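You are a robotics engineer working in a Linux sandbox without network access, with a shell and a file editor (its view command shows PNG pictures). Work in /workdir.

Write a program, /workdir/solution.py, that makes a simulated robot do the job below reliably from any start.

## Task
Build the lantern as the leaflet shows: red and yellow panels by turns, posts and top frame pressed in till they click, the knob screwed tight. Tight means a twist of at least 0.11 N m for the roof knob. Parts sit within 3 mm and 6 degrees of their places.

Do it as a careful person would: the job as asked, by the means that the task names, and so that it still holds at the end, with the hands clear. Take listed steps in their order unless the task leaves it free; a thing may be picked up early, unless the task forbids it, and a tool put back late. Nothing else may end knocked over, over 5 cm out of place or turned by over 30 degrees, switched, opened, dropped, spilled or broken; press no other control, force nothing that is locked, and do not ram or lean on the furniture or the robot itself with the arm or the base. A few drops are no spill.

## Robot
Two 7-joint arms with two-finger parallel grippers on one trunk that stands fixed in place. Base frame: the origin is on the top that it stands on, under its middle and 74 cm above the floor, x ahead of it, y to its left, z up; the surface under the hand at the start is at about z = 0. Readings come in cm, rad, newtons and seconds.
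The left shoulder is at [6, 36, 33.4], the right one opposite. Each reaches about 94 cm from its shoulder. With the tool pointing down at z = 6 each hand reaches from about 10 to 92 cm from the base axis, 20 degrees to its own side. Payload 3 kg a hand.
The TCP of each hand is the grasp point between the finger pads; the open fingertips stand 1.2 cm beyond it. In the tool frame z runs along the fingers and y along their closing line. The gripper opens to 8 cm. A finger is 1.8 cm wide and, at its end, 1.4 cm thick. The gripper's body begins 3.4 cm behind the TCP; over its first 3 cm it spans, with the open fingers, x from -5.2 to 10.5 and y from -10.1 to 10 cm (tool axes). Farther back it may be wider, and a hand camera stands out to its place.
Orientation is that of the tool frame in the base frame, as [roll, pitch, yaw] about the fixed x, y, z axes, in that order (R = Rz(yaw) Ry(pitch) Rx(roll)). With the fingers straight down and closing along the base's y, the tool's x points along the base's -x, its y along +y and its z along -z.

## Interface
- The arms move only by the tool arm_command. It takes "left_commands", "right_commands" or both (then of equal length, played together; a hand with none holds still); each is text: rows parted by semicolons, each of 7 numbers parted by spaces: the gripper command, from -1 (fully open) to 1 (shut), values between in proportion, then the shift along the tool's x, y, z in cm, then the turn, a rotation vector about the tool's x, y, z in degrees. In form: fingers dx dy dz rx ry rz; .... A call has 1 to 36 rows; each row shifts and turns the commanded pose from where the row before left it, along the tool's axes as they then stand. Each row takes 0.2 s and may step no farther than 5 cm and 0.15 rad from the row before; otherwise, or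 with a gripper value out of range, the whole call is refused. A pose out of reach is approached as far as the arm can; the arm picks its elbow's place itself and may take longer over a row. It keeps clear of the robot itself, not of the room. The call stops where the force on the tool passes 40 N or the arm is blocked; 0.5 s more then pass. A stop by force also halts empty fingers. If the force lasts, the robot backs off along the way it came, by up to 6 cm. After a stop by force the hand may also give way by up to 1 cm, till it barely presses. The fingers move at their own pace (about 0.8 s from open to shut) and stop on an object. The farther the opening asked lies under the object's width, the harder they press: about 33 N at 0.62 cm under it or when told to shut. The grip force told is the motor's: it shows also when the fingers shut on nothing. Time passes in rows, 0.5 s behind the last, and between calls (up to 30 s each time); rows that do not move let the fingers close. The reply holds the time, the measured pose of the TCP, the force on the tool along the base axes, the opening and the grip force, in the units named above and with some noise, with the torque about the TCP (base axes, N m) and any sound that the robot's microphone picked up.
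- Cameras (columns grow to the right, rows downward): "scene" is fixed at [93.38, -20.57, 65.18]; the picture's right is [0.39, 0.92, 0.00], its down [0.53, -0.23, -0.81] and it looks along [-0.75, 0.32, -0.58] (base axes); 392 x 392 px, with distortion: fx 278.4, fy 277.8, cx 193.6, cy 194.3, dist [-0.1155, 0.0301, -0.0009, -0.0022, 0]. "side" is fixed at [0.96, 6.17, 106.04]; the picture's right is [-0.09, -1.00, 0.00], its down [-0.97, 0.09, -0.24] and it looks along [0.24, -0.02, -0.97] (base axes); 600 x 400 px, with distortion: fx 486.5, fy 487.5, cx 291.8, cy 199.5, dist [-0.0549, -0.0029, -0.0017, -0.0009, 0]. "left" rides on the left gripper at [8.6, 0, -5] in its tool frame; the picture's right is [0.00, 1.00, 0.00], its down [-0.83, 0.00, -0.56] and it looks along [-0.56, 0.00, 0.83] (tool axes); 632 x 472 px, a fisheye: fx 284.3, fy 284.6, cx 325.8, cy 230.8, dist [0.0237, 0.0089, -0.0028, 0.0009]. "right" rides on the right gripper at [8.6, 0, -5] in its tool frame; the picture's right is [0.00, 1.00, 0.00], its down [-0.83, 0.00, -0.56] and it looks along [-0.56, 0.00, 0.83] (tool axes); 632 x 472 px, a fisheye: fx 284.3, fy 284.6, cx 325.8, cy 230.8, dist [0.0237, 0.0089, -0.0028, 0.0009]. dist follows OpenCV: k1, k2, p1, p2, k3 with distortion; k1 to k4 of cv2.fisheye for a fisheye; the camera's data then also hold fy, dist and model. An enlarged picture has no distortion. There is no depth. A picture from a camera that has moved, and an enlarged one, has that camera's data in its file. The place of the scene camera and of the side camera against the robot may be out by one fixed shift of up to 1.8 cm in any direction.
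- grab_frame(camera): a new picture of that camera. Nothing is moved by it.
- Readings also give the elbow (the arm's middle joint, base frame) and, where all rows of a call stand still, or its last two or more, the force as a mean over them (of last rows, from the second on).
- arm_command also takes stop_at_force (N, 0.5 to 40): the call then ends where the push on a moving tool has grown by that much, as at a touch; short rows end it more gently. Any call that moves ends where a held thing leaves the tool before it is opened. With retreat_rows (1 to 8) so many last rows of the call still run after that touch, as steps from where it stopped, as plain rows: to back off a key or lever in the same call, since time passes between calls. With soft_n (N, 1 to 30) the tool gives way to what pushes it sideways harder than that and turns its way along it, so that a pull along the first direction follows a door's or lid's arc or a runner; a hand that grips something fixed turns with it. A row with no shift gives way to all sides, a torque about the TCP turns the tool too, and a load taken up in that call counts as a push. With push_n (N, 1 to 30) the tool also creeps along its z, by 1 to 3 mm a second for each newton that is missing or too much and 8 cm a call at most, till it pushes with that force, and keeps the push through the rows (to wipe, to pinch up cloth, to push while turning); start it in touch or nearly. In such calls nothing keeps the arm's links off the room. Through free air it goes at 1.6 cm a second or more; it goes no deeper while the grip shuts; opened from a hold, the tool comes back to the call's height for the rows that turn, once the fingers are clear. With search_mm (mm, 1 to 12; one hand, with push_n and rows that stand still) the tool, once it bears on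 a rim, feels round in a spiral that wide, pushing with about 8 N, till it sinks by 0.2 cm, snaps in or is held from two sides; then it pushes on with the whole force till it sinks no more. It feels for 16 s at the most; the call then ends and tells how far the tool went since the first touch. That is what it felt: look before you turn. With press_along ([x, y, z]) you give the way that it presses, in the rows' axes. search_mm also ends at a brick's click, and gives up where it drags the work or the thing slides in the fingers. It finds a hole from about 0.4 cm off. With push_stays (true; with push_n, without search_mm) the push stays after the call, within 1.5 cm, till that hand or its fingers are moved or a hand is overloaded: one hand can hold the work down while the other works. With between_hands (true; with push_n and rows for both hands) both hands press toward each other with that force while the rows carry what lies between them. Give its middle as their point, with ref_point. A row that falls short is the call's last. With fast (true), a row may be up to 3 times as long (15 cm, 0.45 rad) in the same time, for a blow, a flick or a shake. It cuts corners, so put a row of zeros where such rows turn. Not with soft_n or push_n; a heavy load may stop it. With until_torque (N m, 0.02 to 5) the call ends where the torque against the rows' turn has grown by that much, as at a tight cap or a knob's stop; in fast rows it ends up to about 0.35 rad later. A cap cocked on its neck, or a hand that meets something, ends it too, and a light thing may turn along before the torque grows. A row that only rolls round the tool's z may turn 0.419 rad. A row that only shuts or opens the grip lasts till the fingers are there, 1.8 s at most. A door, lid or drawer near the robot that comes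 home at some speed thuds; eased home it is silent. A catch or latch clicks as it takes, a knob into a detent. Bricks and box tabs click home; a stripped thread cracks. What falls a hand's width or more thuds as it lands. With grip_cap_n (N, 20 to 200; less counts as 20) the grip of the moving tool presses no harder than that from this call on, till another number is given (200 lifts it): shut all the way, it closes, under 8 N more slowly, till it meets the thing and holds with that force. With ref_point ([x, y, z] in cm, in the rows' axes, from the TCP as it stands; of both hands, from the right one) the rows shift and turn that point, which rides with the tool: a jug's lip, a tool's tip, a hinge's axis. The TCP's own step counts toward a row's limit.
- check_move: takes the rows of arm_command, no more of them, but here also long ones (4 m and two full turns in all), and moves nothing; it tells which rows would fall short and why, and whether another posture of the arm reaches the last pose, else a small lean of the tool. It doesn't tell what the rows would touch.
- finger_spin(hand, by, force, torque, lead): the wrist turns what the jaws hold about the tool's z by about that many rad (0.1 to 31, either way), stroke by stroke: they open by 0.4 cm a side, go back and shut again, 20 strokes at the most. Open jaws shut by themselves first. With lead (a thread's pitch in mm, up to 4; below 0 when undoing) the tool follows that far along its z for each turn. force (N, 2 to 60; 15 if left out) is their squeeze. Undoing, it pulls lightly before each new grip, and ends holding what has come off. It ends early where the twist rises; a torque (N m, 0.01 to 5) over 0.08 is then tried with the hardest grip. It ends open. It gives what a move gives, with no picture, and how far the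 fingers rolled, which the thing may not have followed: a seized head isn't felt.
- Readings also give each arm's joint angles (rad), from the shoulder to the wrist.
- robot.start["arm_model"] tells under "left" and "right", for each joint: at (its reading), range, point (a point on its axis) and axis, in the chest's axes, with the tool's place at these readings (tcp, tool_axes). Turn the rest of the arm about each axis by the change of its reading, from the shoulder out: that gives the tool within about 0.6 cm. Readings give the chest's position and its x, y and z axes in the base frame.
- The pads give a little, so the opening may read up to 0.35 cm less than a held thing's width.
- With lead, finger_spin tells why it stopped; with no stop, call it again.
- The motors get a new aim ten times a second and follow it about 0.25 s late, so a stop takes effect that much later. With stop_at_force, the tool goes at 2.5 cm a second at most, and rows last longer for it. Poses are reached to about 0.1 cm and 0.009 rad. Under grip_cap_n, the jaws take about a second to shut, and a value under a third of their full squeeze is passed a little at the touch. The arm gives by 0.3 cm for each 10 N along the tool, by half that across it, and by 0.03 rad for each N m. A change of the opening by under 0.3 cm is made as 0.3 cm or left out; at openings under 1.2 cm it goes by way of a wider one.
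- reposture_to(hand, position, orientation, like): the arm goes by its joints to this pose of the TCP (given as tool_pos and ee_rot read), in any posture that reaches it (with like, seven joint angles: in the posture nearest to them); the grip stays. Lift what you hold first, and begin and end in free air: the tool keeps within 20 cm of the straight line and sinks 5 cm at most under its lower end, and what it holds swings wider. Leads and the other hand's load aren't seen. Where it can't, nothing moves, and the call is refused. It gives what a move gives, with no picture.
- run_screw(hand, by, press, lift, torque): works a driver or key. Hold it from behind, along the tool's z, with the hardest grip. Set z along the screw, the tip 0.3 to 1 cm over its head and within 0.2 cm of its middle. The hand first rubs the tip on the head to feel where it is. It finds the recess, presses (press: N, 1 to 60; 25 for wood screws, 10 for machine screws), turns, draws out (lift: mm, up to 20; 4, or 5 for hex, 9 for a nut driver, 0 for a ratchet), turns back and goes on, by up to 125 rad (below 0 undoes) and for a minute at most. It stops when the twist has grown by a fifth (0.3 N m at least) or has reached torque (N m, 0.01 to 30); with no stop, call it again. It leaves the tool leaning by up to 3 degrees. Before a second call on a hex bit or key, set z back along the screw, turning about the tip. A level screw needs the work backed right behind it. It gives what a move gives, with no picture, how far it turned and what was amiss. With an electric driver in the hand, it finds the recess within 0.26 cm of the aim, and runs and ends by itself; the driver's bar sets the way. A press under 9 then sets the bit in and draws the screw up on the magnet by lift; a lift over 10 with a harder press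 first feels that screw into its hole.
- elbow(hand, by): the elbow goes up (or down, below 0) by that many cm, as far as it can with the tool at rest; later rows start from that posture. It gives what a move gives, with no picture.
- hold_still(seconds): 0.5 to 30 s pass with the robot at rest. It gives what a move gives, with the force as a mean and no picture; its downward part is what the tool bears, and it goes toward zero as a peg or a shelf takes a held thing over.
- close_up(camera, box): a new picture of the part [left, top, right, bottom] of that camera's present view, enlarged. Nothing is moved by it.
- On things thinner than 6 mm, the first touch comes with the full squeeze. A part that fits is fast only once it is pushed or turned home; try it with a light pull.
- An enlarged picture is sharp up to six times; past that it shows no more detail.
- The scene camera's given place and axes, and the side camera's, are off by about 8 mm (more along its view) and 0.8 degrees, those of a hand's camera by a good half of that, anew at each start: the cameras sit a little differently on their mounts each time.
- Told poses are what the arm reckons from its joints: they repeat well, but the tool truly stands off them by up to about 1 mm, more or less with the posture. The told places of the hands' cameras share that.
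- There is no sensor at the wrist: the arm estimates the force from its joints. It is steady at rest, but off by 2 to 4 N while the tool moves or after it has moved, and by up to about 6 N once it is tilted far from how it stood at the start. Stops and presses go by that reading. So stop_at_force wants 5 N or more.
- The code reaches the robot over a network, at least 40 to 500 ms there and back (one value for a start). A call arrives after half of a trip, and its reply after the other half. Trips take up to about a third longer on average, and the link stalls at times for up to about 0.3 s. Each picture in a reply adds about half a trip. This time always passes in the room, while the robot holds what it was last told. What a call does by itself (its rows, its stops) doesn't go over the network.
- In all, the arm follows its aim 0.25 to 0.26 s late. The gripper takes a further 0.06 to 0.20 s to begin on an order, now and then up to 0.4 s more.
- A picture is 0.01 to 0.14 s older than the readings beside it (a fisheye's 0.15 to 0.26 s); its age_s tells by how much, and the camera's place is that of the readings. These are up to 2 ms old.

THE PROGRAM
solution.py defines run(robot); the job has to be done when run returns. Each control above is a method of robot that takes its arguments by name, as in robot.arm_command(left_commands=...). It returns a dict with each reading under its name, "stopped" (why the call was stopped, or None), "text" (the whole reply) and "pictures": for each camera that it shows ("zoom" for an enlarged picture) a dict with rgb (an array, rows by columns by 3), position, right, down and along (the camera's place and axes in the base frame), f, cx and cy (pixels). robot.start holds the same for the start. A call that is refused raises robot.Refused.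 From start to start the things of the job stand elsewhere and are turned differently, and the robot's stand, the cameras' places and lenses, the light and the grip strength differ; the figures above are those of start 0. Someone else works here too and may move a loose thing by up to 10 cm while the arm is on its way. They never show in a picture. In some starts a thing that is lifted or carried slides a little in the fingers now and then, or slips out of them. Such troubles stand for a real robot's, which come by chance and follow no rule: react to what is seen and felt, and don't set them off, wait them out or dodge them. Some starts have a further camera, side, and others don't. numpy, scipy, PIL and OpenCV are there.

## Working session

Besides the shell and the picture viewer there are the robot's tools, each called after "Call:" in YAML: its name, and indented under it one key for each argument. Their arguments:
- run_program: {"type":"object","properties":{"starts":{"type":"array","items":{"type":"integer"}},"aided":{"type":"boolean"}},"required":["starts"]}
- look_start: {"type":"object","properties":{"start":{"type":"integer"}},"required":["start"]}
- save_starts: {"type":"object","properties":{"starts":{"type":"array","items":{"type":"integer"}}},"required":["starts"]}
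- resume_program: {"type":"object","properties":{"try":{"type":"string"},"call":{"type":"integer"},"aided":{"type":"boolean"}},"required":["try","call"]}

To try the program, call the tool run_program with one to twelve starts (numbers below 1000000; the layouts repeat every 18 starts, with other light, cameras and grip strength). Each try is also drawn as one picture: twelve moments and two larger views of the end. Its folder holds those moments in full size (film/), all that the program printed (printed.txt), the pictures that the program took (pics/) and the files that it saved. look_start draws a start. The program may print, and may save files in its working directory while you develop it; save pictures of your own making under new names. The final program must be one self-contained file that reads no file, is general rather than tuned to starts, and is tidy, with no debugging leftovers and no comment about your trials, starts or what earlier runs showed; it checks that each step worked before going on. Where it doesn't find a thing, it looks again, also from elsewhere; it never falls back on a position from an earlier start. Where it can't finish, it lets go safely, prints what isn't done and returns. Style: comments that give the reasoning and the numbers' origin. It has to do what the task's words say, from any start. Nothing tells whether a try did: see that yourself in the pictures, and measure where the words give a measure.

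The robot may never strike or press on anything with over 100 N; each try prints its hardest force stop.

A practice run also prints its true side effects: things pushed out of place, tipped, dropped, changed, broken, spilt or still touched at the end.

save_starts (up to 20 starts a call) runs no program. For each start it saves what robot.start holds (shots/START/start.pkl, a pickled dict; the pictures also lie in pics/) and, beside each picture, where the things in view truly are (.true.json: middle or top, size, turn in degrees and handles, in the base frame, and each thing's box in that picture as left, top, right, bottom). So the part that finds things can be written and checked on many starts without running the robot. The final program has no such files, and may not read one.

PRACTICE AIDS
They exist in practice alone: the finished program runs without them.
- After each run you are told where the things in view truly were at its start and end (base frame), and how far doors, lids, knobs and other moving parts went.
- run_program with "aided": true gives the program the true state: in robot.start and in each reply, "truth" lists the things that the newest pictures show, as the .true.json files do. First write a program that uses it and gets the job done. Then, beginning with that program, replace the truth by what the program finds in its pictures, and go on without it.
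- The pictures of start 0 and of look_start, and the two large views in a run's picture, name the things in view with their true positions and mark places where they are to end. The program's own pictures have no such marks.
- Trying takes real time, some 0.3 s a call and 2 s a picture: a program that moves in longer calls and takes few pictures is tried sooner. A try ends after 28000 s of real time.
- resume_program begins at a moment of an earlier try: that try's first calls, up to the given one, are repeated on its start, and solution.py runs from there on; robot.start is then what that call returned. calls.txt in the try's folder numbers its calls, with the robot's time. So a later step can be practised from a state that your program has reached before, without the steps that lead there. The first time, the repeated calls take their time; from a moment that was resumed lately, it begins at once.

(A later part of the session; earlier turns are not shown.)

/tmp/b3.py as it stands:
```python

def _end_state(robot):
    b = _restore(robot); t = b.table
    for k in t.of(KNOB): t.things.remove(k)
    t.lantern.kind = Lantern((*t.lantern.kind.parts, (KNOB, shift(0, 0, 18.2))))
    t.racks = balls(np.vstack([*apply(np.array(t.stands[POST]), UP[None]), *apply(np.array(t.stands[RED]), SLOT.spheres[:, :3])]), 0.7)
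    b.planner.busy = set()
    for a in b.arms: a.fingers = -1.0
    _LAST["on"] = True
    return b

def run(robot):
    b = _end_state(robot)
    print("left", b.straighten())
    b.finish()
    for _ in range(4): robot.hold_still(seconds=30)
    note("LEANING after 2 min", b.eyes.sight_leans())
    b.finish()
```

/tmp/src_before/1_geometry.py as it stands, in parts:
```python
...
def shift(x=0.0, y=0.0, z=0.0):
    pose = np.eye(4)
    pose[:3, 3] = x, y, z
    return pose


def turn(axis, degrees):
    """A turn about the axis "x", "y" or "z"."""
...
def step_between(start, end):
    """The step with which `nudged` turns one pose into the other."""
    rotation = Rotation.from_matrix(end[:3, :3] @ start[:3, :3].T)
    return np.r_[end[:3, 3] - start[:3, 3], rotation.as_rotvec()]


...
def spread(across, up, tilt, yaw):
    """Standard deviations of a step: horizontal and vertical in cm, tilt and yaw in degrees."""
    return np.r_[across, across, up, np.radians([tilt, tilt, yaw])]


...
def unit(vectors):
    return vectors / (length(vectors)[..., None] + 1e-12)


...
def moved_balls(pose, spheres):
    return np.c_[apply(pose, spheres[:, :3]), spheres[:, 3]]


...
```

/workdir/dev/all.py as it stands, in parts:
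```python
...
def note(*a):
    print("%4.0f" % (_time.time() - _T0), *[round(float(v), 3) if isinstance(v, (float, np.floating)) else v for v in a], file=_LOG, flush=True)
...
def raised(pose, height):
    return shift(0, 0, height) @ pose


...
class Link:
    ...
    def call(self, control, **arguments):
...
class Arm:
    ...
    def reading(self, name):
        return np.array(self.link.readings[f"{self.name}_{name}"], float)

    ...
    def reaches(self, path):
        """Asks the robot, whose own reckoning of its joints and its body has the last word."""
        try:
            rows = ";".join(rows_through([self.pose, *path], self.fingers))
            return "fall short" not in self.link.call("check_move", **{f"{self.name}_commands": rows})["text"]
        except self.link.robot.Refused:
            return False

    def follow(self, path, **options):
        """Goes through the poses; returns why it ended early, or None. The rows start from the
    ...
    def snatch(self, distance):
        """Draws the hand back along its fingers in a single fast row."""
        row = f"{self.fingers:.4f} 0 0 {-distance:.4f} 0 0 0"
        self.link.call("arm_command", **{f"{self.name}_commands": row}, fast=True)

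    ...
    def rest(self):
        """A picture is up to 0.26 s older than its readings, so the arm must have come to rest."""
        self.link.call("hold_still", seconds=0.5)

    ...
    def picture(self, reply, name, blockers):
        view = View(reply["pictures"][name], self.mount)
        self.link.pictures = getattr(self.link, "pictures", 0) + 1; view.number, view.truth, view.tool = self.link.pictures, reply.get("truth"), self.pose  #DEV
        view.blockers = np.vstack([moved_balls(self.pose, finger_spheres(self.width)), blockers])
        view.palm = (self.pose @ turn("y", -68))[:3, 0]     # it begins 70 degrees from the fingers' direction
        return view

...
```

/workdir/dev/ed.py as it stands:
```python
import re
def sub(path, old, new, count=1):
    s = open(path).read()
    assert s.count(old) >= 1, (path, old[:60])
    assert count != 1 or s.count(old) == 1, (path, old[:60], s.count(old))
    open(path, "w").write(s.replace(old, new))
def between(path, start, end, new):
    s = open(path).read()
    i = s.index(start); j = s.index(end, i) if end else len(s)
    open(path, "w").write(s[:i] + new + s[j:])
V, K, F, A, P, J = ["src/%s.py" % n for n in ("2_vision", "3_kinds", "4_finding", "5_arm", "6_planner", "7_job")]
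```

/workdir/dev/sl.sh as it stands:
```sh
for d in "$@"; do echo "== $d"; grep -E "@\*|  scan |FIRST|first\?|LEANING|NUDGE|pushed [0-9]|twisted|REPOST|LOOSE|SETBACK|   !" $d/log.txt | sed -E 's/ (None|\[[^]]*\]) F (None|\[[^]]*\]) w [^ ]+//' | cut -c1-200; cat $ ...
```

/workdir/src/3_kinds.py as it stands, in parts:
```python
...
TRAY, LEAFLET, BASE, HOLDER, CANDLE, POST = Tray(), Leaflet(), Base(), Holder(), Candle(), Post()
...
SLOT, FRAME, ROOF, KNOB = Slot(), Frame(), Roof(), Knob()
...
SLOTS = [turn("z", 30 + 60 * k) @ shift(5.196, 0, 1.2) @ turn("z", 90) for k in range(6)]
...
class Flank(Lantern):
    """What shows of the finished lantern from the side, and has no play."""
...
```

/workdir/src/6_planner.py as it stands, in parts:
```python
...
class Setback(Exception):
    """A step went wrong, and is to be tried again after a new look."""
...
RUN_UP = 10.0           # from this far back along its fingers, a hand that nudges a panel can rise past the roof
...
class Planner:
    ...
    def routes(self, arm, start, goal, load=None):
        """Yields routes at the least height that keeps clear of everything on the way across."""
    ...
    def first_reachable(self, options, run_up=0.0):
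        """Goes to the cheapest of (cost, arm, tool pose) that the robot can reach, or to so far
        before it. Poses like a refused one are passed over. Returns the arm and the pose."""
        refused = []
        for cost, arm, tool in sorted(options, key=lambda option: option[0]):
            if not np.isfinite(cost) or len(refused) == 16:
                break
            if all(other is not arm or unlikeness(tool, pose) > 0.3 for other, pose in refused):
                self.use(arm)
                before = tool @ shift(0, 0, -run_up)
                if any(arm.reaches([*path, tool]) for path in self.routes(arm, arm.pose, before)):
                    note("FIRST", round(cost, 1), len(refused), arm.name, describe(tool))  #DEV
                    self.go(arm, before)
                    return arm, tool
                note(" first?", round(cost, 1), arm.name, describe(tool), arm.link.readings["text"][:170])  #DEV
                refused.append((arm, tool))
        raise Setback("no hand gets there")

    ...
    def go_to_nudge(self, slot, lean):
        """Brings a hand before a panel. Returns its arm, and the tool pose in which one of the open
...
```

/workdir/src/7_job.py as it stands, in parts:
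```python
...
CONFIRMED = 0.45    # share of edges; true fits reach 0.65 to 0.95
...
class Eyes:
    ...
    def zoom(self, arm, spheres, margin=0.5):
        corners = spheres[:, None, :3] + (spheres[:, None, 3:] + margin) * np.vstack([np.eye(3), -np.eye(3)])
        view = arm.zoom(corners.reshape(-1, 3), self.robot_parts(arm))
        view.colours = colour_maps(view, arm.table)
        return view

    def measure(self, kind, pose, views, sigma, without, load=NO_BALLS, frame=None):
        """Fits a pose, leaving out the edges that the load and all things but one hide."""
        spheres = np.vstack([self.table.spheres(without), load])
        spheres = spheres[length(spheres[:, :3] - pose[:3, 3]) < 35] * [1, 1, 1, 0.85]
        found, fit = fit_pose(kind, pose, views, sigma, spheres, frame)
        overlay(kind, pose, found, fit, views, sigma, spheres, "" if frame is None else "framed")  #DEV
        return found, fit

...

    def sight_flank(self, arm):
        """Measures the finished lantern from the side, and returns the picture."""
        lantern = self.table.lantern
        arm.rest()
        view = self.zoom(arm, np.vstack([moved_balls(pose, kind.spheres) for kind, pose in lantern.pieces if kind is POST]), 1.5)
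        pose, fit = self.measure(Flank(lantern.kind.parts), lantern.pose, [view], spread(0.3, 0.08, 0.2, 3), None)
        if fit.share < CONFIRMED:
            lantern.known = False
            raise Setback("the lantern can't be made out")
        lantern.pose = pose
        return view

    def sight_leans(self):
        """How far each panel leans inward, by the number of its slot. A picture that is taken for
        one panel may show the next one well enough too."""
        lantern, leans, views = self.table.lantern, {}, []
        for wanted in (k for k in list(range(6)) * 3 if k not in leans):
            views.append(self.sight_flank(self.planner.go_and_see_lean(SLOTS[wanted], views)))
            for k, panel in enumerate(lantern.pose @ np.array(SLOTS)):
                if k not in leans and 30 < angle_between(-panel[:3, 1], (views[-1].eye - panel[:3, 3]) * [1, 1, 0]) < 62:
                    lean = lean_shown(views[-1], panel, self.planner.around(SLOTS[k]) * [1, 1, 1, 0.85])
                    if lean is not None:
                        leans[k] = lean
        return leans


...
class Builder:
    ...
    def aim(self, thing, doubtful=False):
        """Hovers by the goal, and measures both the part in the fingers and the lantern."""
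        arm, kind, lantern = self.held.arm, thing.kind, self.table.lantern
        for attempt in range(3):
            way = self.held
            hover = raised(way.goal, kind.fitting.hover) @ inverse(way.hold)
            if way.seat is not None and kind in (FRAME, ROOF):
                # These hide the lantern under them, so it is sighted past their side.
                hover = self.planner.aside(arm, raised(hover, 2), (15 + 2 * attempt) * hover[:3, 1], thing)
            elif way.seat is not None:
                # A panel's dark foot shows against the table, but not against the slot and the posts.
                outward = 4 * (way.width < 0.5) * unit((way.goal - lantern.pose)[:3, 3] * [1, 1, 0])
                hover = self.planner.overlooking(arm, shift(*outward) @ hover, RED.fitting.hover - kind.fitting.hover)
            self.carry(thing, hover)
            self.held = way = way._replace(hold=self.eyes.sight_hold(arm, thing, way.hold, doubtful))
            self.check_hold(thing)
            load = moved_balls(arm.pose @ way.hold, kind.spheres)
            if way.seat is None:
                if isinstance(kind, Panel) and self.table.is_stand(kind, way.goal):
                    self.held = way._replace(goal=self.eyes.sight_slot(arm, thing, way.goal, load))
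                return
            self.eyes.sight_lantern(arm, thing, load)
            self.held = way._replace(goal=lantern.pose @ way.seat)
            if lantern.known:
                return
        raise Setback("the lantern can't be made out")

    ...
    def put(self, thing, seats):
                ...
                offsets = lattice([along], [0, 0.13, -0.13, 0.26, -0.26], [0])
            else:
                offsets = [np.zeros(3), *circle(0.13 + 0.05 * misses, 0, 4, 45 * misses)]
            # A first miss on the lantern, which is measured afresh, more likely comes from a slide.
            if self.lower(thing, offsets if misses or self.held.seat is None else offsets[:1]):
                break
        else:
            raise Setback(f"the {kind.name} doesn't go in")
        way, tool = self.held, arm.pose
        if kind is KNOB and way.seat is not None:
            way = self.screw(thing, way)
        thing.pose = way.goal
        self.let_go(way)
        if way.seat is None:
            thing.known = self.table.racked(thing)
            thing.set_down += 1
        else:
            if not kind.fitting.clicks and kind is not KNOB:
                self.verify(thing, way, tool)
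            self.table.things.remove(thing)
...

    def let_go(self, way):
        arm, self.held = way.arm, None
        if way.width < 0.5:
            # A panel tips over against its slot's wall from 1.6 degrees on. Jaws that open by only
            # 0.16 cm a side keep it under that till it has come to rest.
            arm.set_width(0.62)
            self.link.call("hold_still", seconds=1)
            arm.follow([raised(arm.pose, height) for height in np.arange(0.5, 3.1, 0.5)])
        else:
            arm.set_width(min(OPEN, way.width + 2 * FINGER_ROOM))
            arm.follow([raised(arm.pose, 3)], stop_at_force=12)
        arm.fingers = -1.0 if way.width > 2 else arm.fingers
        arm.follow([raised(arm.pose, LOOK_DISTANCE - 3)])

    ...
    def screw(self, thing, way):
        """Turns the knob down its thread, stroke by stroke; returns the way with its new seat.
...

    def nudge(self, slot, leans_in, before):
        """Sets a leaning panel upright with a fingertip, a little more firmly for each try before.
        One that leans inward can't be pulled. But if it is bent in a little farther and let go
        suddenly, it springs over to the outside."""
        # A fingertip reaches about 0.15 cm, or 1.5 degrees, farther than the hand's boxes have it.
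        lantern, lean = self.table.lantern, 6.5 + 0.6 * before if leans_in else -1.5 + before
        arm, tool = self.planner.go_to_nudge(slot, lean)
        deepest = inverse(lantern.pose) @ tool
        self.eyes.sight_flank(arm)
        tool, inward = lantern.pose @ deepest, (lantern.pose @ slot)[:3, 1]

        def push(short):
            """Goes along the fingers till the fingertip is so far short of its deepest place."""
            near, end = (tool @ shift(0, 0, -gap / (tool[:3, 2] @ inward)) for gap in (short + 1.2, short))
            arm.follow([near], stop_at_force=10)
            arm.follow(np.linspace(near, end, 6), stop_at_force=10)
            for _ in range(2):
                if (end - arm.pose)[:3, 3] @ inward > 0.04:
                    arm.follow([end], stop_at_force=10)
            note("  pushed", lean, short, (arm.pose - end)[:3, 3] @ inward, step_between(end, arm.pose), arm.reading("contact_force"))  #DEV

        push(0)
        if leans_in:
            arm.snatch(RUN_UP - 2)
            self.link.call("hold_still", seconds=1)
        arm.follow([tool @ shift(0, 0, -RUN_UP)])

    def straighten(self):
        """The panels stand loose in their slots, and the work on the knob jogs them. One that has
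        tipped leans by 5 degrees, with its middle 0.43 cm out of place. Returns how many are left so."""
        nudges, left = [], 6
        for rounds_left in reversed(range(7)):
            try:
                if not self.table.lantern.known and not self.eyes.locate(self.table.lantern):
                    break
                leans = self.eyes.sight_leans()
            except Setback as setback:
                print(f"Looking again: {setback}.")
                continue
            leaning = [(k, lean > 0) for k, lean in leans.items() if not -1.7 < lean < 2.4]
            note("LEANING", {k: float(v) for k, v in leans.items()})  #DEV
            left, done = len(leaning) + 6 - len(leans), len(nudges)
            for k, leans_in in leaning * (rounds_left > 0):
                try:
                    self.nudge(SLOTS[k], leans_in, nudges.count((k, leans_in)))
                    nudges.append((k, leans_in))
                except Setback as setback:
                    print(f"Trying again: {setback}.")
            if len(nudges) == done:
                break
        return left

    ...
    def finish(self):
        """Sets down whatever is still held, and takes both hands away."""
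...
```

```bash
cd /workdir && cp -r src src_bak11 && python3 - <<'EOF'
exec(open("dev/ed.py").read())
between(J, "    def sight_flank(self, arm):", "    def sight_leans(self):", '''    def sight_flank(self, arm):
        """Measures the finished lantern from the side, and returns the picture. The round roof
        hasn't told how the lantern is turned, so all turns are tried if the last known doesn't fit."""
        lantern, fits = self.table.lantern, []
        arm.rest()
        view = self.zoom(arm, np.vstack([moved_balls(pose, POST.spheres) for kind, pose in lantern.pieces if kind is POST]), 1.5)
        before = lantern.pose
        for yaw in sorted(range(-24, 31, 6), key=abs):
            lantern.pose = before @ turn("z", yaw)
            fits.append(self.measure(Flank(lantern.kind.parts), lantern.pose, [view], spread(0.3, 0.08, 0.2, 3), None))
            if fits[-1][1].share > 0.55:
                break
        pose, fit = max(fits, key=lambda entry: entry[1].share)
        lantern.known = fit.share > CONFIRMED
        lantern.pose = pose if lantern.known else before
        if not lantern.known:
            raise Setback("the lantern can't be made out")
        return view

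''')
between(J, "    def nudge(self, slot, leans_in, before):", "    def straighten(self):", '''    def nudge(self, slot, leans_in, before):
        """Sets a leaning panel upright with a fingertip, a little more firmly for each try before.
        One that leans inward can't be pulled. But if it is bent in a little farther and let go
        suddenly, it springs over to the outside, and the next round takes it from there."""
        # A fingertip reaches about 0.15 cm, or 1.5 degrees, farther than the hand's boxes have it.
        arm, tool = self.planner.go_to_nudge(slot, 6.5 + 0.6 * before if leans_in else -1.5 + before)
        inward = (self.table.lantern.pose @ slot)[:3, 1]
        near = tool @ shift(0, 0, -1.2 / (tool[:3, 2] @ inward))
        arm.follow([near], stop_at_force=10)
        arm.follow(np.linspace(near, tool, 6), stop_at_force=10)       # slowly, so as not to throw it over
        for _ in range(2):
            if (tool - arm.pose)[:3, 3] @ inward > 0.04:
                arm.follow([tool], stop_at_force=10)
        note("  pushed", 0 + leans_in, before, (arm.pose - tool)[:3, 3] @ inward, step_between(tool, arm.pose), arm.reading("contact_force"))  #DEV
        if leans_in:
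            arm.snatch(RUN_UP - 2)
            self.link.call("hold_still", seconds=1)
        arm.follow([tool @ shift(0, 0, -RUN_UP)])

''')
sub(J, '''        way, tool = self.held, arm.pose
        if kind is KNOB and way.seat is not None:
            way = self.screw(thing, way)
''', '''        way = self.held
        if way.seat is not None and isinstance(kind, Panel):
            self.snug(way)
        tool = arm.pose
        if way.seat is not None and kind is KNOB:
            way = self.screw(thing, way)
''')
sub(J, '''    def let_go(self, way):
''', '''    def snug(self, way):
        """Draws a panel's foot against the inner wall of its slot, across 0.1 cm of play and as much
        give in the arm. If it is jogged later, it then tips outward, from where it can be pushed back."""
        arm = way.arm
        tool = shift(*0.2 * unit((self.table.lantern.pose - way.goal)[:3, 3] * [1, 1, 0])) @ arm.pose
        arm.follow([raised(arm.pose, 0.5), raised(tool, 0.5)], stop_at_force=12)
        note(" snug", step_between(tool, arm.pose), arm.reading("contact_force"))  #DEV
        arm.follow([raised(tool, -0.8)], stop_at_force=8)
        note(" snug down", step_between(tool, arm.pose), arm.reading("contact_force"))  #DEV

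    def let_go(self, way):
''')
sub(P, '''                if any(arm.reaches([*path, tool]) for path in self.routes(arm, arm.pose, before)):''',
 '''                if any(arm.reaches([*path, tool, before]) for path in self.routes(arm, arm.pose, before)):''')
EOF
sed -n 60,121p src/1_geometry.py
```

```text
def step_between(start, end):
    """The step with which `nudged` turns one pose into the other."""
    rotation = Rotation.from_matrix(end[:3, :3] @ start[:3, :3].T)
    return np.r_[end[:3, 3] - start[:3, 3], rotation.as_rotvec()]


def subdivided(poses, distance, degrees):
    """The poses with so many put in between that no step is longer than the limits."""
    out = [poses[0]]
    for start, end in zip(poses, poses[1:]):
        step = step_between(start, end)
        count = 1 + int(max(length(step[:3]) / distance, np.degrees(length(step[3:])) / degrees))
        out += list(nudged(start, np.outer(np.arange(1, count + 1) / count, step)))
    return np.array(out)


def spread(across, up, tilt, yaw):
    """Standard deviations of a step: horizontal and vertical in cm, tilt and yaw in degrees."""
    return np.r_[across, across, up, np.radians([tilt, tilt, yaw])]


def length(vectors):
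    return np.linalg.norm(vectors, axis=-1)


def unit(vectors):
    return vectors / (length(vectors)[..., None] + 1e-12)


def angle_between(a, b):
    return np.degrees(np.arccos(np.clip(unit(a) @ unit(b), -1, 1)))


def heading(vector):
    return np.degrees(np.arctan2(vector[1], vector[0]))


def wrapped(degrees, period=360):
    return (degrees + period / 2) % period - period / 2


def circle(radius, height, count, phase=0.0):
    angles = np.radians(phase + np.arange(count) * 360 / count)
    return np.c_[radius * np.cos(angles), radius * np.sin(angles), np.full(count, float(height))]


def lattice(xs, ys, zs):
    return np.array(list(itertools.product(xs, ys, zs)), float)


def balls(points, radius):
    """Spheres as rows of x, y, z, radius. Obstacles and things that block a view are made of them."""
    return np.c_[points, np.full(len(points), radius)]


def moved_balls(pose, spheres):
    return np.c_[apply(pose, spheres[:, :3]), spheres[:, 3]]


NO_BALLS = np.zeros((0, 4))
```

```bash
cd /workdir && python3 - <<'EOF'
exec(open("dev/ed.py").read())
sub(J, '''            self.snug(way)
''', '''            way = self.snug(way)
''')
between(J, "    def snug(self, way):", "    def let_go(self, way):", '''    def snug(self, way):
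        """Draws a panel's foot against the inner wall of its slot, across 0.1 cm of play and as much
        give in the arm. If it is jogged later, it then tips outward, from where it can be pushed back."""
        arm, step = way.arm, shift(*0.1 * unit((self.table.lantern.pose - way.goal)[:3, 3] * [1, 1, 0]))
        tool = step @ step @ arm.pose
        arm.follow([raised(arm.pose, 0.5), raised(tool, 0.5)], stop_at_force=12)
        note(" snug", step_between(tool, arm.pose), step[:2, 3], arm.reading("contact_force"))  #DEV
        arm.follow([raised(tool, -0.8)], stop_at_force=8)
        note(" snug down", step_between(tool, arm.pose), arm.reading("contact_force"))  #DEV
        return way._replace(goal=step @ way.goal)

''')
s=open('/tmp/b3.py').read()
s=s[:s.index("    for _ in range(4): robot.hold")]
open('/tmp/b3.py','w').write(s); open('dev/b3.txt','w').write(s)
EOF
python3 dev/build.py resume 048_start153 952 /tmp/b3.py
```

```text
2812 lines
```

Call:
resume_program:
  try: "048_start153"
  call: 1142
  aided: true

```text
start 153: the program ran to its end; ended at 2856 s after 746 calls; force stops 0; side effects: none; picture: runs/053_start153/film.png
truly, at the start (base frame, cm): lantern base middle [27.5, 5.7, 1.2], turned -88.0 degrees; candle holder middle [9.4, 20.1, 1.4], turned -74.0 degrees; battery candle middle [12.9, -0.9, 3.5], turned -32.0 degrees; fish panel middle [19.4, 40.5, 6.1], turned -90.0 degrees; blossom panel middle [28.1, 40.5, 6.1], turned -90.0 degrees; fish panel middle [23.6, 40.5, 6.1], turned -90.0 degrees; blossom panel middle [32.3, 40.5, 6.1], turned -90.0 degrees; fish panel middle [36.5, 40.5, 6.1], turned -90.0 degrees; blossom panel middle [40.4, 40.5, 6.1], turned -90.0 degrees; lantern roof middle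 [31.5, -17.2, 2.9], turned -90.0 degrees; lantern post middle [17.5, -31.5, 6.7], turned -90.0 degrees; lantern post middle [21.7, -31.5, 6.7], turned -90.0 degrees; lantern post middle [25.9, -31.5, 6.7], turned -90.0 degrees; lantern post middle [30.1, -31.5, 6.7], turned -90.0 degrees; lantern post middle [34.3, -31.5, 6.7], turned -90.0 degrees; lantern post middle [38.5, -31.5, 6.7], turned -90.0 degrees
truly, at the end (base frame, cm): lantern base middle [27.6, 5.9, 1.2], turned -87.0 degrees; candle holder middle [27.6, 5.9, 2.6], turned -143.0 degrees; battery candle middle [27.7, 6.0, 5.0], turned 180.0 degrees; fish panel middle [22.8, 5.8, 6.7], turned 93.0 degrees; fish panel middle [30.0, 10.6, 6.7], turned -27.0 degrees; blossom panel middle [25.2, 1.5, 6.7], turned -27.0 degrees; fish panel middle [30.4, 1.7, 6.7], turned -147.0 degrees; blossom panel middle [32.8, 6.1, 6.7], turned -87.0 degrees; lantern roof middle [27.7, 6.0, 15.9], turned 108.0 degrees; lantern post middle [27.4, 11.9, 7.3], turned -133.0 degrees; lantern post middle [22.6, 2.7, 7.3], turned 169.0 degrees; lantern post middle [32.7, 9.2, 7.3], turned 168.0 degrees; lantern post middle [33.0, 3.2, 7.3], turned 168.0 degrees; lantern post middle [27.9, 0.0, 7.3], turned -27.0 degrees; top frame middle [27.6, 5.9, 15.8], turned -147.0 degrees; roof knob middle [27.6, 5.9, 20.1], turned 57.0 degrees
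Trying again: no hand gets there.
left 1
```

```bash
cd /workdir; bash dev/sl.sh runs/053_start153 | grep -v "  scan " | cut -c1-200 | head -190
```

```text
== runs/053_start153
   4 FIRST 3.9 0 left (39.83 11.67 17.36 t18.0 h7 y-173)
   7       @* arm_ 1691.0 P[+5 +5  ?  ? -5  ?] seen 014 B[27.6, 5.9] y-88 t0
   9       @* clos  P[+5 +5  0  ? -5  ?] seen 0124 B[27.6, 5.9] y-88 t0
  12 FIRST 3.8 0 left (29.93 19.13 16.96 t28.6 h27 y-94)
  15       @* clos  P[+5 +5  0 -5 -5 -5] seen 012345 B[27.6, 5.9] y-88 t0
  18 FIRST 3.2 0 left (17.06 -2.45 17.28 t18.0 h-123 y57)
  26 twisted [-0.424 -0.6    1.419  2.332  0.34   1.061  1.73 ]
  28 FIRST 3.0 0 left (29.71 -7.29 17.30 t18.0 h-63 y117)
  34 FIRST 3.0 0 left (40.15 1.09 17.29 t18.0 h-4 y176)
  40 FIRST 2.9 0 left (38.14 14.43 17.30 t18.0 h57 y-123)
  43 LEANING {0: 0.25, 1: 4.75, 2: 4.5, 3: 4.5, 4: -4.75, 5: -4.75}
  53  first? 6.2 right (19.85 10.91 8.42 t55.0 h78 y96) right hand would fall short: row 8, 9, 10, 11 (row 8: the arm would meet the other arm; short by 13.9 cm and 0.0 rad; no clear posture reaches t
  53 FIRST 9.1 1 left (20.10 12.11 7.66 t68.8 h76 y84)
  58       @* arm_ 1776.8 P[+5 +5  0 -6 -5 -5] seen 012345 B[27.6, 5.9] y-87 t0
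  58       @* arm_ 1777.7 P[+5 +5  0 -7 -5 -5] seen 012345 B[27.6, 5.9] y-87 t0
  58   pushed 1 0 0.03 [ 0.034 -0.013  0.016 -0.004 -0.003  0.004] [-2.4  8.7  0.1]
  59       @* arm_ 1779.5 P[+5 +5  0 -5 -5 -5] seen 012345 B[27.6, 5.9] y-87 t0
  65 twisted [-1.279 -0.763  1.136  2.777  1.349  2.073  0.78 ]
  68  first? 5.3 left (20.88 10.53 6.14 t66.3 h-180 y-172) left hand would fall short: row 7 (row 7: joint 4 at its end (1 is at the shoulder); short by 16.0 cm and 0.0 rad; another posture of the arm
  69  first? 5.4 left (20.21 9.47 4.27 t57.8 h176 y-165) left hand would fall short: row 7, 8, 9, 10 (row 7: joint 5, 6 at its end (1 is at the shoulder); short by 8.0 cm and 0.0 rad; another posture 
  69 FIRST 5.6 2 left (20.16 0.73 7.91 t46.2 h153 y166)
  74    ! 1020 arm_command ["left hand out of reach, approached as far as the arm can: row 2 (row 2: the arm would meet the robot's body; s"]
  74    ! 1021 arm_command ["left hand out of reach, approached as far as the arm can: row 1 (row 1: the arm would meet the robot's body; s"]
  74    ! 1022 arm_command ["left hand out of reach, approached as far as the arm can: row 1 (row 1: the arm would meet the robot's body; s"]
  74    ! 1023 arm_command ["left hand out of reach, approached as far as the arm can: row 1 (row 1: the arm would meet the robot's body; s"]
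  74   pushed 1 0 -1.731 [-1.782  0.983  1.9    0.003 -0.002  0.004] [-2.6  5.6 -0.6]
  82 LOOSE left (13.82 4.04 14.93 t46.2 h153 y166) (16.65 1.21 19.83 t46.2 h153 y166)
  85 twisted [-0.442 -1.197  1.393  2.684  1.805  0.642 -3.608]
  88 FIRST 2.5 0 left (19.94 0.83 7.87 t53.9 h-83 y-95)
  93       @* arm_ 1848.0 P[+5 +5  0 -5 -5 -6] seen 012345 B[27.6, 5.9] y-87 t0
  94       @* arm_ 1848.9 P[+5 +5  0 -5 -5 -7] seen 012345 B[27.6, 5.9] y-87 t0
  94   pushed 1 0 -0.018 [ 0.017 -0.03   0.006  0.003  0.001 -0.001] [-3.5  1.6  1.5]
  95       @* arm_ 1849.9 P[+5 +5  0 -5 -5 -5] seen 012345 B[27.6, 5.9] y-87 t0
 105 twisted [ 0.255  1.361  1.613  1.424 -1.016  2.539  0.086]
 107 FIRST 1.9 0 left (35.97 1.19 7.92 t43.3 h-85 y-76)
 111       @* arm_ 1878.5 P[ 0 +5  0 -5 -5 -5] seen 012345 B[27.6, 5.9] y-87 t0
 112       @* arm_ 1879.5 P[+1 +5  0 -5 -5 -5] seen 012345 B[27.6, 5.9] y-87 t0
 112   pushed 0 0 0.021 [-0.026  0.008  0.005  0.    -0.002  0.002] [-4.   3.9  0. ]
 113       @* arm_ 1881.0 P[+5 +5  0 -5 -5 -5] seen 012345 B[27.6, 5.9] y-87 t0
 120 FIRST 2.4 0 left (36.55 10.06 8.57 t45.8 h-45 y-25)
 124       @* arm_ 1896.1 P[+5 +1  0 -5 -5 -5] seen 012345 B[27.6, 5.9] y-87 t0
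 124   pushed 0 0 -0.011 [ 0.009  0.044 -0.043 -0.004  0.004 -0.   ] [-0.9  2.4 -0.6]
 125       @* arm_ 1897.4 P[+5  0  0 -5 -5 -5] seen 012345 B[27.6, 5.9] y-87 t0
 126 FIRST 2.8 0 left (39.65 12.18 17.29 t18.0 h9 y-171)
 133 FIRST 3.8 0 left (29.99 19.08 16.95 t28.6 h26 y-94)
 138 FIRST 3.2 0 left (17.10 -2.45 17.26 t18.0 h-123 y57)
 146 twisted [-0.426 -0.625  1.417  2.335  0.372  1.066  1.7  ]
 148 FIRST 3.0 0 left (29.76 -7.29 17.30 t18.0 h-63 y117)
 158 FIRST 3.0 0 left (40.15 1.08 17.29 t18.0 h-4 y176)
 164 FIRST 2.9 0 left (38.14 14.45 17.30 t18.0 h57 y-123)
 168 LEANING {0: 0.0, 1: 4.75, 2: 4.5, 3: 4.25, 4: -4.75, 5: -0.5}
 180  first? 6.0 right (19.81 10.70 9.19 t57.6 h76 y96) right hand would fall short: row 7, 8, 9, 10, 11 (row 7: the arm is stretched; short by 1.2 cm and 0.052 rad; no clear posture reaches the last 
 185  first? 6.9 right (19.67 11.15 7.94 t48.7 h81 y92) right hand would fall short: row 8, 9, 10, 11 (row 8: the arm would meet the other arm; short by 8.9 cm and 0.0 rad; no clear posture reaches th
 185 FIRST 9.0 2 left (19.64 11.62 8.55 t69.6 h74 y83)
 191       @* arm_ 1990.2 P[+5  0  0 -6 -5 -5] seen 012345 B[27.6, 5.9] y-87 t0
 192       @* arm_ 1991.2 P[+5  0  0 -7 -5 -5] seen 012345 B[27.6, 5.9] y-87 t0
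 192   pushed 1 1 -0.007 [ 0.014  0.018 -0.034  0.002 -0.003  0.004] [-0.2  8.1 -0.4]
 193       @* arm_ 1992.4 P[+5  0  0 -5 -5 -5] seen 012345 B[27.6, 5.9] y-87 t0
 200 twisted [-1.199 -0.66   1.082  2.779  1.29   1.993  0.867]
 206  first? 4.7 left (19.36 9.02 8.18 t45.1 h-137 y-154) left hand would fall short: row 7, 8, 9, 11 (row 7: the arm would meet the robot's body; short by 4.1 cm and 0.0 rad; another posture of the a
 208  first? 5.4 left (21.16 10.91 6.77 t66.0 h-179 y-175) left hand would fall short: row 7, 8 (row 7: the arm would meet the robot's body; short by 15.6 cm and 0.0 rad; no clear posture reaches the 
 208 FIRST 5.5 2 left (20.39 10.59 4.68 t60.9 h-179 y-168)
 217       @* arm_ 2023.7 P[+5  0  0 -5 -6 -5] seen 012345 B[27.6, 5.9] y-87 t0
 218   pushed 1 1 -0.034 [-0.033 -0.02   0.046  0.003 -0.005 -0.006] [-3.4  5.2 -1.5]
 219       @* arm_ 2025.8 P[+5  0  0 -5 -5 -5] seen 012345 B[27.6, 5.9] y-87 t0
 228 twisted [ 1.74  -0.508 -1.002  2.747 -1.983  1.026 -0.539]
 233  first? 2.7 left (19.86 1.14 8.85 t55.6 h-84 y-96) left hand would fall short: row 6 (row 6: the arm would meet the other arm; short by 2.4 cm and 0.0 rad; another posture of the arm reaches the 
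 236  first? 2.8 left (29.29 -1.89 6.93 t46.4 h-116 y-119) left hand would fall short: row 6, 7, 8, 9, 10 (row 6: the arm would meet the other arm; short by 6.3 cm and 0.0 rad; no clear posture reache
 238  first? 2.9 left (20.04 1.25 6.97 t46.2 h-96 y-100) left hand would fall short: row 5, 6, 8 (row 5: the arm would meet the other arm; short by 3.7 cm and 0.0 rad; no clear posture reaches the las
 240 FIRST 3.4 3 left (20.14 0.09 6.73 t57.7 h-84 y-87)
 245       @* arm_ 2058.9 P[+5  0  0 -5 -5 -7] seen 012345 B[27.6, 5.9] y-87 t0
 246   pushed 1 1 -0.022 [ 0.023 -0.037 -0.002  0.003 -0.002 -0.004] [-1.4 -0.1  1.2]
 247       @* arm_ 2060.8 P[+5  0  0 -5 -5 -5] seen 012345 B[27.6, 5.9] y-87 t0
 257 twisted [ 0.595  0.771  0.799  1.407 -0.583  2.201 -0.112]
 259 FIRST 1.8 0 left (35.54 1.90 7.79 t44.2 h-73 y-67)
 263       @* arm_ 2086.4 P[ 0  0  0 -5 -5 -5] seen 012345 B[27.6, 5.9] y-87 t0
 263   pushed 0 1 -0.008 [-0.045 -0.039  0.005  0.007  0.001  0.005] [-1.   4.4 -1.6]
 264       @* arm_ 2087.7 P[+5  0  0 -5 -5 -5] seen 012345 B[27.6, 5.9] y-87 t0
 266 FIRST 2.8 0 left (39.65 12.18 17.32 t18.0 h9 y-171)
 274 FIRST 3.8 0 left (30.00 19.09 16.96 t28.6 h26 y-94)
 281 FIRST 3.2 0 left (17.10 -2.45 17.27 t18.0 h-123 y57)
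 291 twisted [-0.422 -0.628  1.414  2.337  0.37   1.065  1.702]
 294 FIRST 3.0 0 left (29.74 -7.28 17.30 t18.0 h-63 y117)
 303 FIRST 3.0 0 left (40.18 1.10 17.30 t18.0 h-4 y176)
 309 FIRST 3.0 0 left (38.11 14.46 17.31 t18.0 h57 y-123)
 314 LEANING {0: 0.0, 1: 4.75, 2: 4.5, 3: 4.5, 4: -4.75, 5: -0.25}
 325  first? 6.7 right (19.68 10.76 8.68 t60.0 h77 y94) right hand would fall short: row 7, 8, 9, 10, 11 (row 7: the arm would meet the other arm; short by 3.4 cm and 0.14 rad; no clear posture reache
 331  first? 8.3 right (19.69 11.18 8.10 t52.2 h83 y91) right hand would fall short: row 8, 9, 10, 11 (row 8: the arm would meet the other arm; short by 12.3 cm and 0.0 rad; no clear posture reaches t
 336  first? 9.2 left (19.82 11.59 8.70 t66.9 h72 y84) left hand would fall short: row 6, 8, 9 (row 6: joint 4 at its end (1 is at the shoulder); short by 1.3 cm and 0.0 rad; another posture of the ar
 344  first? 10.2 left (19.59 11.96 7.81 t69.7 h75 y77) left hand would fall short: row 7, 8, 9, 10 (row 7: joint 4 at its end (1 is at the shoulder); short by 1.8 cm and 0.0 rad; no clear posture rea
 348  first? 10.3 right (20.41 11.14 9.43 t60.1 h85 y-85) right hand would fall short: row 12, 13, 14, 15, 16 (row 12: the arm would meet the other arm; short by 1.2 cm and 0.087 rad; no clear posture
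 354  first? 14.1 right (28.10 13.82 5.22 t57.8 h109 y127) right hand would fall short: row 8, 9, 10, 11, 12 (row 8: the arm would meet the other arm; short by 3.8 cm and 0.192 rad; no clear posture r
 359  first? 14.8 right (28.74 14.41 5.57 t47.0 h117 y-54) right hand would fall short: row 4, 5, 6, 7, 8 (row 4: the arm would meet the other arm; short by 5.9 cm and 0.07 rad; no clear posture reach
 372  first? 6.3 left (21.04 10.77 5.85 t64.1 h177 y-172) left hand would fall short: row 9, 10, 11, 12 (row 9: joint 4 at its end (1 is at the shoulder); short by 18.7 cm and 0.0 rad; another posture
 379  first? 6.5 right (18.85 2.13 7.55 t56.3 h144 y-34) right hand would fall short: row 6, 7, 8, 9 (row 6: the arm would meet the robot's body; short by 15.7 cm and 0.0 rad; another posture of the a
 380 FIRST 6.8 2 left (20.02 1.36 7.38 t47.1 h156 y163)
 391    ! 1301 arm_command ["left hand out of reach, approached as far as the arm can: row 3 (row 3: the arm would meet the robot's body; s"]
 391    ! 1302 arm_command ["left hand out of reach, approached as far as the arm can: row 1 (row 1: the arm would meet the robot's body; s"]
 391    ! 1303 arm_command ["left hand out of reach, approached as far as the arm can: row 1 (row 1: the arm would meet the robot's body; s"]
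 391   pushed 1 2 -0.963 [-0.987  0.47   1.001  0.002 -0.003 -0.003] [-1.7  4.6 -2.3]
 401 LOOSE left (13.36 4.34 14.18 t47.2 h156 y163) (16.19 1.51 19.08 t47.2 h156 y163)
 404 twisted [-0.197 -0.389  1.389  2.791  0.974 -0.258 -3.11 ]
 409  first? 2.6 left (20.01 1.22 7.77 t47.9 h-88 y-98) left hand would fall short: row 5, 6, 7, 8 (row 5: the arm would meet the other arm; short by 3.7 cm and 0.0 rad; another posture of the arm rea
 411 FIRST 3.1 1 left (20.68 1.37 8.84 t57.3 h-85 y-103)
 416       @* arm_ 2243.5 P[+5  0  0 -5 -5 -7] seen 012345 B[27.6, 5.9] y-87 t0
 417       @* arm_ 2244.5 P[+5  0  0 -5 -5 -8] seen 012345 B[27.6, 6.0] y-88 t0
 417   pushed 1 2 -0.023 [ 0.011 -0.032  0.018 -0.003  0.006  0.001] [-3.   0.3  2.6]
 418       @* arm_ 2245.4 P[+5  0  0 -5 -5 +4] seen 012345 B[27.6, 6.0] y-87 t0
 429 FIRST 1.9 0 left (28.53 -3.46 7.43 t44.7 h-32 y-38)
 433       @* arm_ 2268.3 P[-1  0  0 -5 -5 +4] seen 012345 B[27.6, 6.0] y-87 t0
 433   pushed 0 2 0.017 [-0.001  0.02   0.027 -0.008 -0.003 -0.006] [1.2 2.7 0.5]
 435 FIRST 2.8 0 left (39.68 12.19 17.31 t18.0 h9 y-171)
 442 FIRST 3.8 0 left (29.99 19.11 16.97 t28.6 h26 y-94)
 448 FIRST 3.2 0 left (17.09 -2.47 17.28 t18.0 h-123 y57)
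 457 twisted [-0.424 -0.604  1.419  2.332  0.347  1.066  1.721]
 459 FIRST 3.0 0 left (29.72 -7.26 17.29 t18.0 h-63 y117)
 467 FIRST 3.1 0 left (40.18 1.14 17.29 t18.0 h-3 y177)
 473 FIRST 3.0 0 left (38.08 14.47 17.32 t18.0 h57 y-123)
 476 LEANING {0: 0.0, 1: 4.75, 2: 4.75, 3: -3.75, 4: 1.75, 5: -0.25}
 486  first? 6.6 right (20.48 11.30 8.68 t54.7 h76 y95) right hand would fall short: row 7, 8, 9, 10, 11 (row 7: the arm is stretched; short by 0.3 cm and 0.017 rad; no clear posture reaches the last 
 487 FIRST 9.0 1 left (19.72 11.69 8.49 t67.8 h71 y82)
 491       @* arm_ 2360.1 P[-1  0  0 -6 -5 +4] seen 012345 B[27.6, 6.0] y-87 t0
 492       @* arm_ 2361.1 P[-1  0  0 -7 -5 +4] seen 012345 B[27.6, 6.0] y-87 t0
 492   pushed 1 2 -0.022 [ 0.006  0.03  -0.008 -0.004 -0.     0.003] [-0.4  7.8  2.1]
 492       @* arm_ 2362.0 P[-1  0  0 +2 -5 +4] seen 012345 B[27.6, 5.9] y-87 t0
 501  first? 5.4 left (21.25 10.22 6.30 t64.4 h178 y-174) left hand would fall short: row 10, 11 (row 10: joint 4 at its end (1 is at the shoulder); short by 17.8 cm and 0.0 rad; another posture of th
 502 FIRST 5.8 1 left (19.94 1.61 7.44 t42.6 h157 y162)
 511       @* arm_ 2392.4 P[-1  0  0 +2 -8 +4] seen 012345 B[27.6, 5.9] y-87 t0
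 511   pushed 1 3 -0.023 [-0.024  0.018  0.031  0.002  0.001  0.   ] [-4.5  5.5  3.2]
 513       @* arm_ 2393.8 P[-1  0  0 +2 -5 +4] seen 012345 B[27.6, 5.9] y-87 t0
 523 twisted [-0.403 -1.248  1.48   2.709  1.758  0.642 -3.634]
 525 FIRST 1.8 0 left (19.53 0.91 8.16 t43.6 h-88 y-102)
 530       @* arm_ 2424.2 P[-1  0  0 +2 -5 -1] seen 012345 B[27.6, 5.9] y-87 t0
 530   pushed 0 0 0.021 [ 0.001  0.023 -0.001 -0.003  0.     0.004] [ 0.9  4.  -1. ]
 531       @* arm_ 2425.6 P[-1  0  0 +2 -5 +5] seen 012345 B[27.6, 5.9] y-87 t0
 534 FIRST 2.8 0 left (39.65 12.18 17.35 t18.0 h9 y-171)
 541 FIRST 3.8 0 left (30.02 19.10 16.99 t28.6 h26 y-94)
 547 FIRST 3.2 0 left (17.08 -2.44 17.29 t18.0 h-123 y57)
 556 twisted [-0.433 -0.616  1.424  2.33   0.36   1.068  1.71 ]
 558 FIRST 3.0 0 left (29.69 -7.27 17.31 t18.0 h-63 y117)
 566 FIRST 3.1 0 left (40.20 1.17 17.27 t18.0 h-3 y177)
 573 FIRST 3.0 0 left (38.11 14.46 17.30 t18.0 h57 y-123)
 577 LEANING {0: 0.0, 1: -2.25, 2: 4.75, 3: -5.0, 4: 1.75, 5: -0.25}
 589  first? 4.5 right (19.68 11.97 8.44 t52.6 h73 y92) right hand would fall short: row 8, 9, 11 (row 8: the arm would meet the other arm; short by 6.6 cm and 0.0 rad; no clear posture reaches the la
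 594  first? 5.0 right (19.50 12.69 9.56 t54.0 h71 y-97) right hand would fall short: row 11, 12, 13, 15 (row 11: the arm is stretched; short by 0.5 cm and 0.035 rad; no clear posture reaches the last
 598  first? 5.2 right (20.36 13.63 7.14 t47.3 h73 y78) right hand would fall short: row 7, 8, 10 (row 7: the arm would meet the other arm; short by 5.8 cm and 0.0 rad; no clear posture reaches the la
 604  first? 6.1 right (20.24 13.96 7.77 t50.7 h68 y-109) right hand would fall short: row 12, 13, 14, 16 (row 12: the arm would meet the other arm; short by 6.5 cm and 0.0 rad; no clear posture reach
 604 FIRST 6.7 4 left (20.24 14.02 4.94 t67.6 h68 y64)
 609   pushed 0 0 0.04 [ 0.096  0.014 -0.054 -0.007  0.001 -0.002] [-1.4  5.6 -0.5]
 617  first? 5.9 left (20.29 0.84 7.78 t53.3 h155 y165) left hand would fall short: row 12 (row 12: the arm would meet the robot's body; short by 1.0 cm and 0.0 rad; another posture of the arm reaches
 618  first? 5.9 left (20.35 10.37 4.39 t57.4 h-179 y-165) left hand would fall short: row 9, 10, 11, 12 (row 9: joint 6, 7 at its end (1 is at the shoulder); short by 12.6 cm and 0.0 rad; another pos
 620  first? 6.0 left (21.25 1.66 9.49 t64.7 h159 y175) left hand would fall short: row 8, 9, 10, 11, 12 (row 8: the arm would meet the robot's body; short by 2.0 cm and 0.384 rad; another posture of 
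 621  first? 6.1 left (21.02 11.13 6.73 t63.0 h-177 y-171) left hand would fall short: row 9, 10, 11, 12 (row 9: joint 6, 7 at its end (1 is at the shoulder); short by 14.7 cm and 0.0 rad; another pos
 623  first? 6.3 left (21.16 10.66 6.46 t44.8 h-180 y-174) left hand would fall short: row 9, 10, 11 (row 9: joint 2, 4 at its end (1 is at the shoulder); short by 17.1 cm and 0.0 rad; another posture
 625  first? 6.7 left (21.68 10.91 8.11 t66.5 h-176 y-178) left hand would fall short: row 9, 10, 12 (row 9: joint 2, 4 at its end (1 is at the shoulder); short by 13.3 cm and 0.0 rad; no clear postur
 628  first? 7.0 left (21.33 1.10 8.61 t48.7 h156 y177) left hand would fall short: row 9, 12 (row 9: joint 4 at its end (1 is at the shoulder); short by 8.4 cm and 0.0 rad; another posture of the arm
 633 FIRST 8.4 7 right (19.34 9.58 7.72 t45.6 h-140 y-152)
 641    ! 1534 arm_command ["right hand out of reach, approached as far as the arm can: row 14 (row 14: the arm would meet the robot's body"]
 641 REPOSTURE clock: 2555.1
 648       @* arm_ 2576.1 P[-1  0  0 +2 -8 +5] seen 01245 B[27.6, 6.0] y-87 t0
 649   pushed 1 4 -0.025 [-0.025 -0.013  0.038 -0.002  0.003  0.001] [-4.1 -2.6  2.1]
 650       @* arm_ 2578.2 P[-1  0  0 +2 +2 +5] seen 01245 B[27.6, 6.0] y-87 t0
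 662 FIRST 3.0 0 left (19.91 0.39 8.97 t51.2 h-80 y-97)
 666    ! 1552 arm_command ['left hand out of reach, approached as far as the arm can: row 6 (row 6: the arm would meet the other arm; shor']
 666 REPOSTURE clock: 2607.6
 673       @* arm_ 2625.9 P[-1  0  0 +2 +2 +1] seen 01245 B[27.6, 6.0] y-87 t0
 674       @* arm_ 2626.9 P[-1  0  0 +2 +2  0] seen 01245 B[27.6, 6.0] y-87 t0
 674   pushed 0 1 0.071 [ 0.036  0.061  0.009 -0.002  0.001  0.   ] [ 0.1  4.3 -0.4]
 675       @* arm_ 2628.2 P[-1  0  0 +2 +2 +5] seen 01245 B[27.6, 6.0] y-87 t0
 678 FIRST 2.8 0 left (39.68 12.17 17.31 t18.0 h9 y-171)
 684 FIRST 3.8 0 left (30.02 19.09 16.98 t28.6 h26 y-94)
 687       @* clos  P[-1  0  0 -3 +2 +5] seen 012345 B[27.6, 6.0] y-87 t0
 691 FIRST 3.2 0 left (17.09 -2.43 17.28 t18.0 h-123 y57)
 700 twisted [-0.421 -0.613  1.415  2.335  0.356  1.063  1.717]
 702 FIRST 3.0 0 left (29.73 -7.28 17.30 t18.0 h-63 y117)
 710 FIRST 3.1 0 left (40.20 1.16 17.29 t18.0 h-3 y177)
 717 FIRST 3.0 0 left (38.08 14.47 17.30 t18.0 h57 y-123)
 721 LEANING {0: 0.25, 1: 3.0, 2: -1.75, 3: -4.75, 4: 1.75, 5: -0.25}
 738  first? 6.4 right (20.57 10.75 9.03 t53.1 h79 y100) right hand would fall short: row 8, 9, 10, 11 (row 8: the arm would meet the other arm; short by 6.4 cm and 0.0 rad; no clear posture reaches t
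 739 FIRST 8.9 1 left (19.79 11.59 8.58 t67.9 h70 y82)
 747   pushed 1 3 0.025 [-0.004 -0.032  0.078  0.002 -0.001  0.004] [-0.8  9.1  0.7]
 759 twisted [-0.787 -0.396  0.602  2.796  1.03   1.73   0.979]
 763  first? 3.5 left (18.26 9.31 8.54 t45.6 h-128 y-148) left hand would fall short: row 7, 8, 9, 10, 11 (row 7: the arm would meet the robot's body; short by 4.1 cm and 0.0 rad; another posture of t
 766  first? 3.7 left (17.64 8.21 7.82 t40.3 h-131 y-140) left hand would fall short: row 6, 7, 8, 9, 10 (row 6: the arm would meet the robot's body; short by 2.1 cm and 0.0 rad; another posture of th
 766  first? 4.7 left (20.29 10.59 6.43 t64.9 h176 y-176) left hand would fall short: row 7, 8, 9, 10 (row 7: joint 4 at its end (1 is at the shoulder); short by 19.6 cm and 0.0 rad; another posture o
 768  first? 5.2 left (19.51 10.43 4.61 t52.4 h175 y-167) left hand would fall short: row 7, 8, 9, 10 (row 7: joint 6, 7 at its end (1 is at the shoulder); short by 10.4 cm and 0.0 rad; another postur
 768 FIRST 5.3 4 left (19.60 10.71 8.48 t39.0 h-145 y-167)
 772       @* arm_ 2757.0 P[-1  0  0 -3 -3 +5] seen 01245 B[27.6, 5.9] y-87 t0
 772   pushed 0 0 0.042 [ 0.043 -0.021  0.011 -0.006 -0.004  0.006] [-1.5  4.   0. ]
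```

```bash
cd /workdir && python3 - <<'EOF'
exec(open("dev/ed.py").read())
between(J, "    def nudge(self, slot, leans_in, before):", "    def straighten(self):", '''    def nudge(self, slot, leans_in, before):
        """Sets a leaning panel upright with a fingertip, a little more firmly for each try before.
        One that leans inward can't be pulled. But if it is bent in a little farther and let go
        suddenly, it springs over to the outside, and the next round takes it from there."""
        # A fingertip reaches about 0.15 cm, or 1.5 degrees, farther than the hand's boxes have it.
        arm, tool = self.planner.go_to_nudge(slot, 7.5 + 0.4 * before if leans_in else -1 + 0.7 * before)
        inward = (self.table.lantern.pose @ slot)[:3, 1]
        near, clear = (tool @ shift(0, 0, -gap / (tool[:3, 2] @ inward)) for gap in (1.2, 0.5))
        arm.follow([near], stop_at_force=10)
        arm.follow(np.linspace(near, tool, 6), stop_at_force=10)
        for _ in range(2):
            if (tool - arm.pose)[:3, 3] @ inward > 0.04:
                arm.follow([tool], stop_at_force=10)
        note("  pushed", 0 + leans_in, before, (arm.pose - tool)[:3, 3] @ inward, step_between(tool, arm.pose), arm.reading("contact_force"))  #DEV
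        if leans_in:
            arm.snatch(RUN_UP - 2)
        else:
            arm.follow(np.linspace(arm.pose, clear, 20)[1:])       # let go any faster, it swings back out
        arm.follow([tool @ shift(0, 0, -RUN_UP)])

''')
s=open('/tmp/b3.py').read()
s=s[:s.index("def run(robot)")]+'''def run(robot):
    b = _end_state(robot)
    for r in range(2):
        leans = b.eyes.sight_leans(); note("LEANING", {k: float(v) for k, v in leans.items()})
        for k, v in leans.items():
            if v < -1.7: b.nudge(SLOTS[k], False, r)
    b.finish()
'''
open('/tmp/b4.py','w').write(s)
EOF
python3 dev/build.py resume 048_start153 952 /tmp/b4.py
```

```text
2816 lines
```

Call:
resume_program:
  try: "048_start153"
  call: 1142
  aided: true

```text
start 153: the program ran to its end; ended at 1924 s after 107 calls; force stops 0; side effects: none; picture: runs/054_start153/film.png
truly, at the start (base frame, cm): lantern base middle [27.5, 5.7, 1.2], turned -88.0 degrees; candle holder middle [9.4, 20.1, 1.4], turned -74.0 degrees; battery candle middle [12.9, -0.9, 3.5], turned -32.0 degrees; fish panel middle [19.4, 40.5, 6.1], turned -90.0 degrees; blossom panel middle [28.1, 40.5, 6.1], turned -90.0 degrees; fish panel middle [23.6, 40.5, 6.1], turned -90.0 degrees; blossom panel middle [32.3, 40.5, 6.1], turned -90.0 degrees; fish panel middle [36.5, 40.5, 6.1], turned -90.0 degrees; blossom panel middle [40.4, 40.5, 6.1], turned -90.0 degrees; lantern roof middle [31.5, -17.2, 2.9], turned -90.0 degrees; lantern post middle [17.5, -31.5, 6.7], turned -90.0 degrees; lantern post middle [21.7, -31.5, 6.7], turned -90.0 degrees; lantern post middle [25.9, -31.5, 6.7], turned -90.0 degrees; lantern post middle [30.1, -31.5, 6.7], turned -90.0 degrees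; lantern post middle [34.3, -31.5, 6.7], turned -90.0 degrees; lantern post middle [38.5, -31.5, 6.7], turned -90.0 degrees
truly, at the end (base frame, cm): lantern base middle [27.6, 5.9, 1.2], turned -88.0 degrees; candle holder middle [27.6, 5.9, 2.6], turned -143.0 degrees; battery candle middle [27.6, 6.0, 5.0], turned 180.0 degrees; fish panel middle [22.8, 5.8, 6.7], turned 92.0 degrees; blossom panel middle [25.1, 10.0, 6.7], turned -148.0 degrees; fish panel middle [30.0, 10.6, 6.7], turned -27.0 degrees; blossom panel middle [25.4, 1.7, 6.7], turned -28.0 degrees; fish panel middle [30.4, 1.6, 6.7], turned -147.0 degrees; blossom panel middle [33.1, 6.1, 6.7], turned -87.0 degrees; lantern roof middle [27.7, 6.0, 15.9], turned 108.0 degrees; lantern post middle [27.4, 11.9, 7.3], turned -133.0 degrees; lantern post middle [22.6, 2.7, 7.3], turned 169.0 degrees; lantern post middle [32.7, 9.2, 7.3], turned 168.0 degrees; lantern post middle [33.0, 3.2, 7.3], turned 168.0 degrees; lantern post middle [27.9, 0.0, 7.3], turned -27.0 degrees; top frame middle [27.6, 5.9, 15.8], turned -147.0 degrees
```

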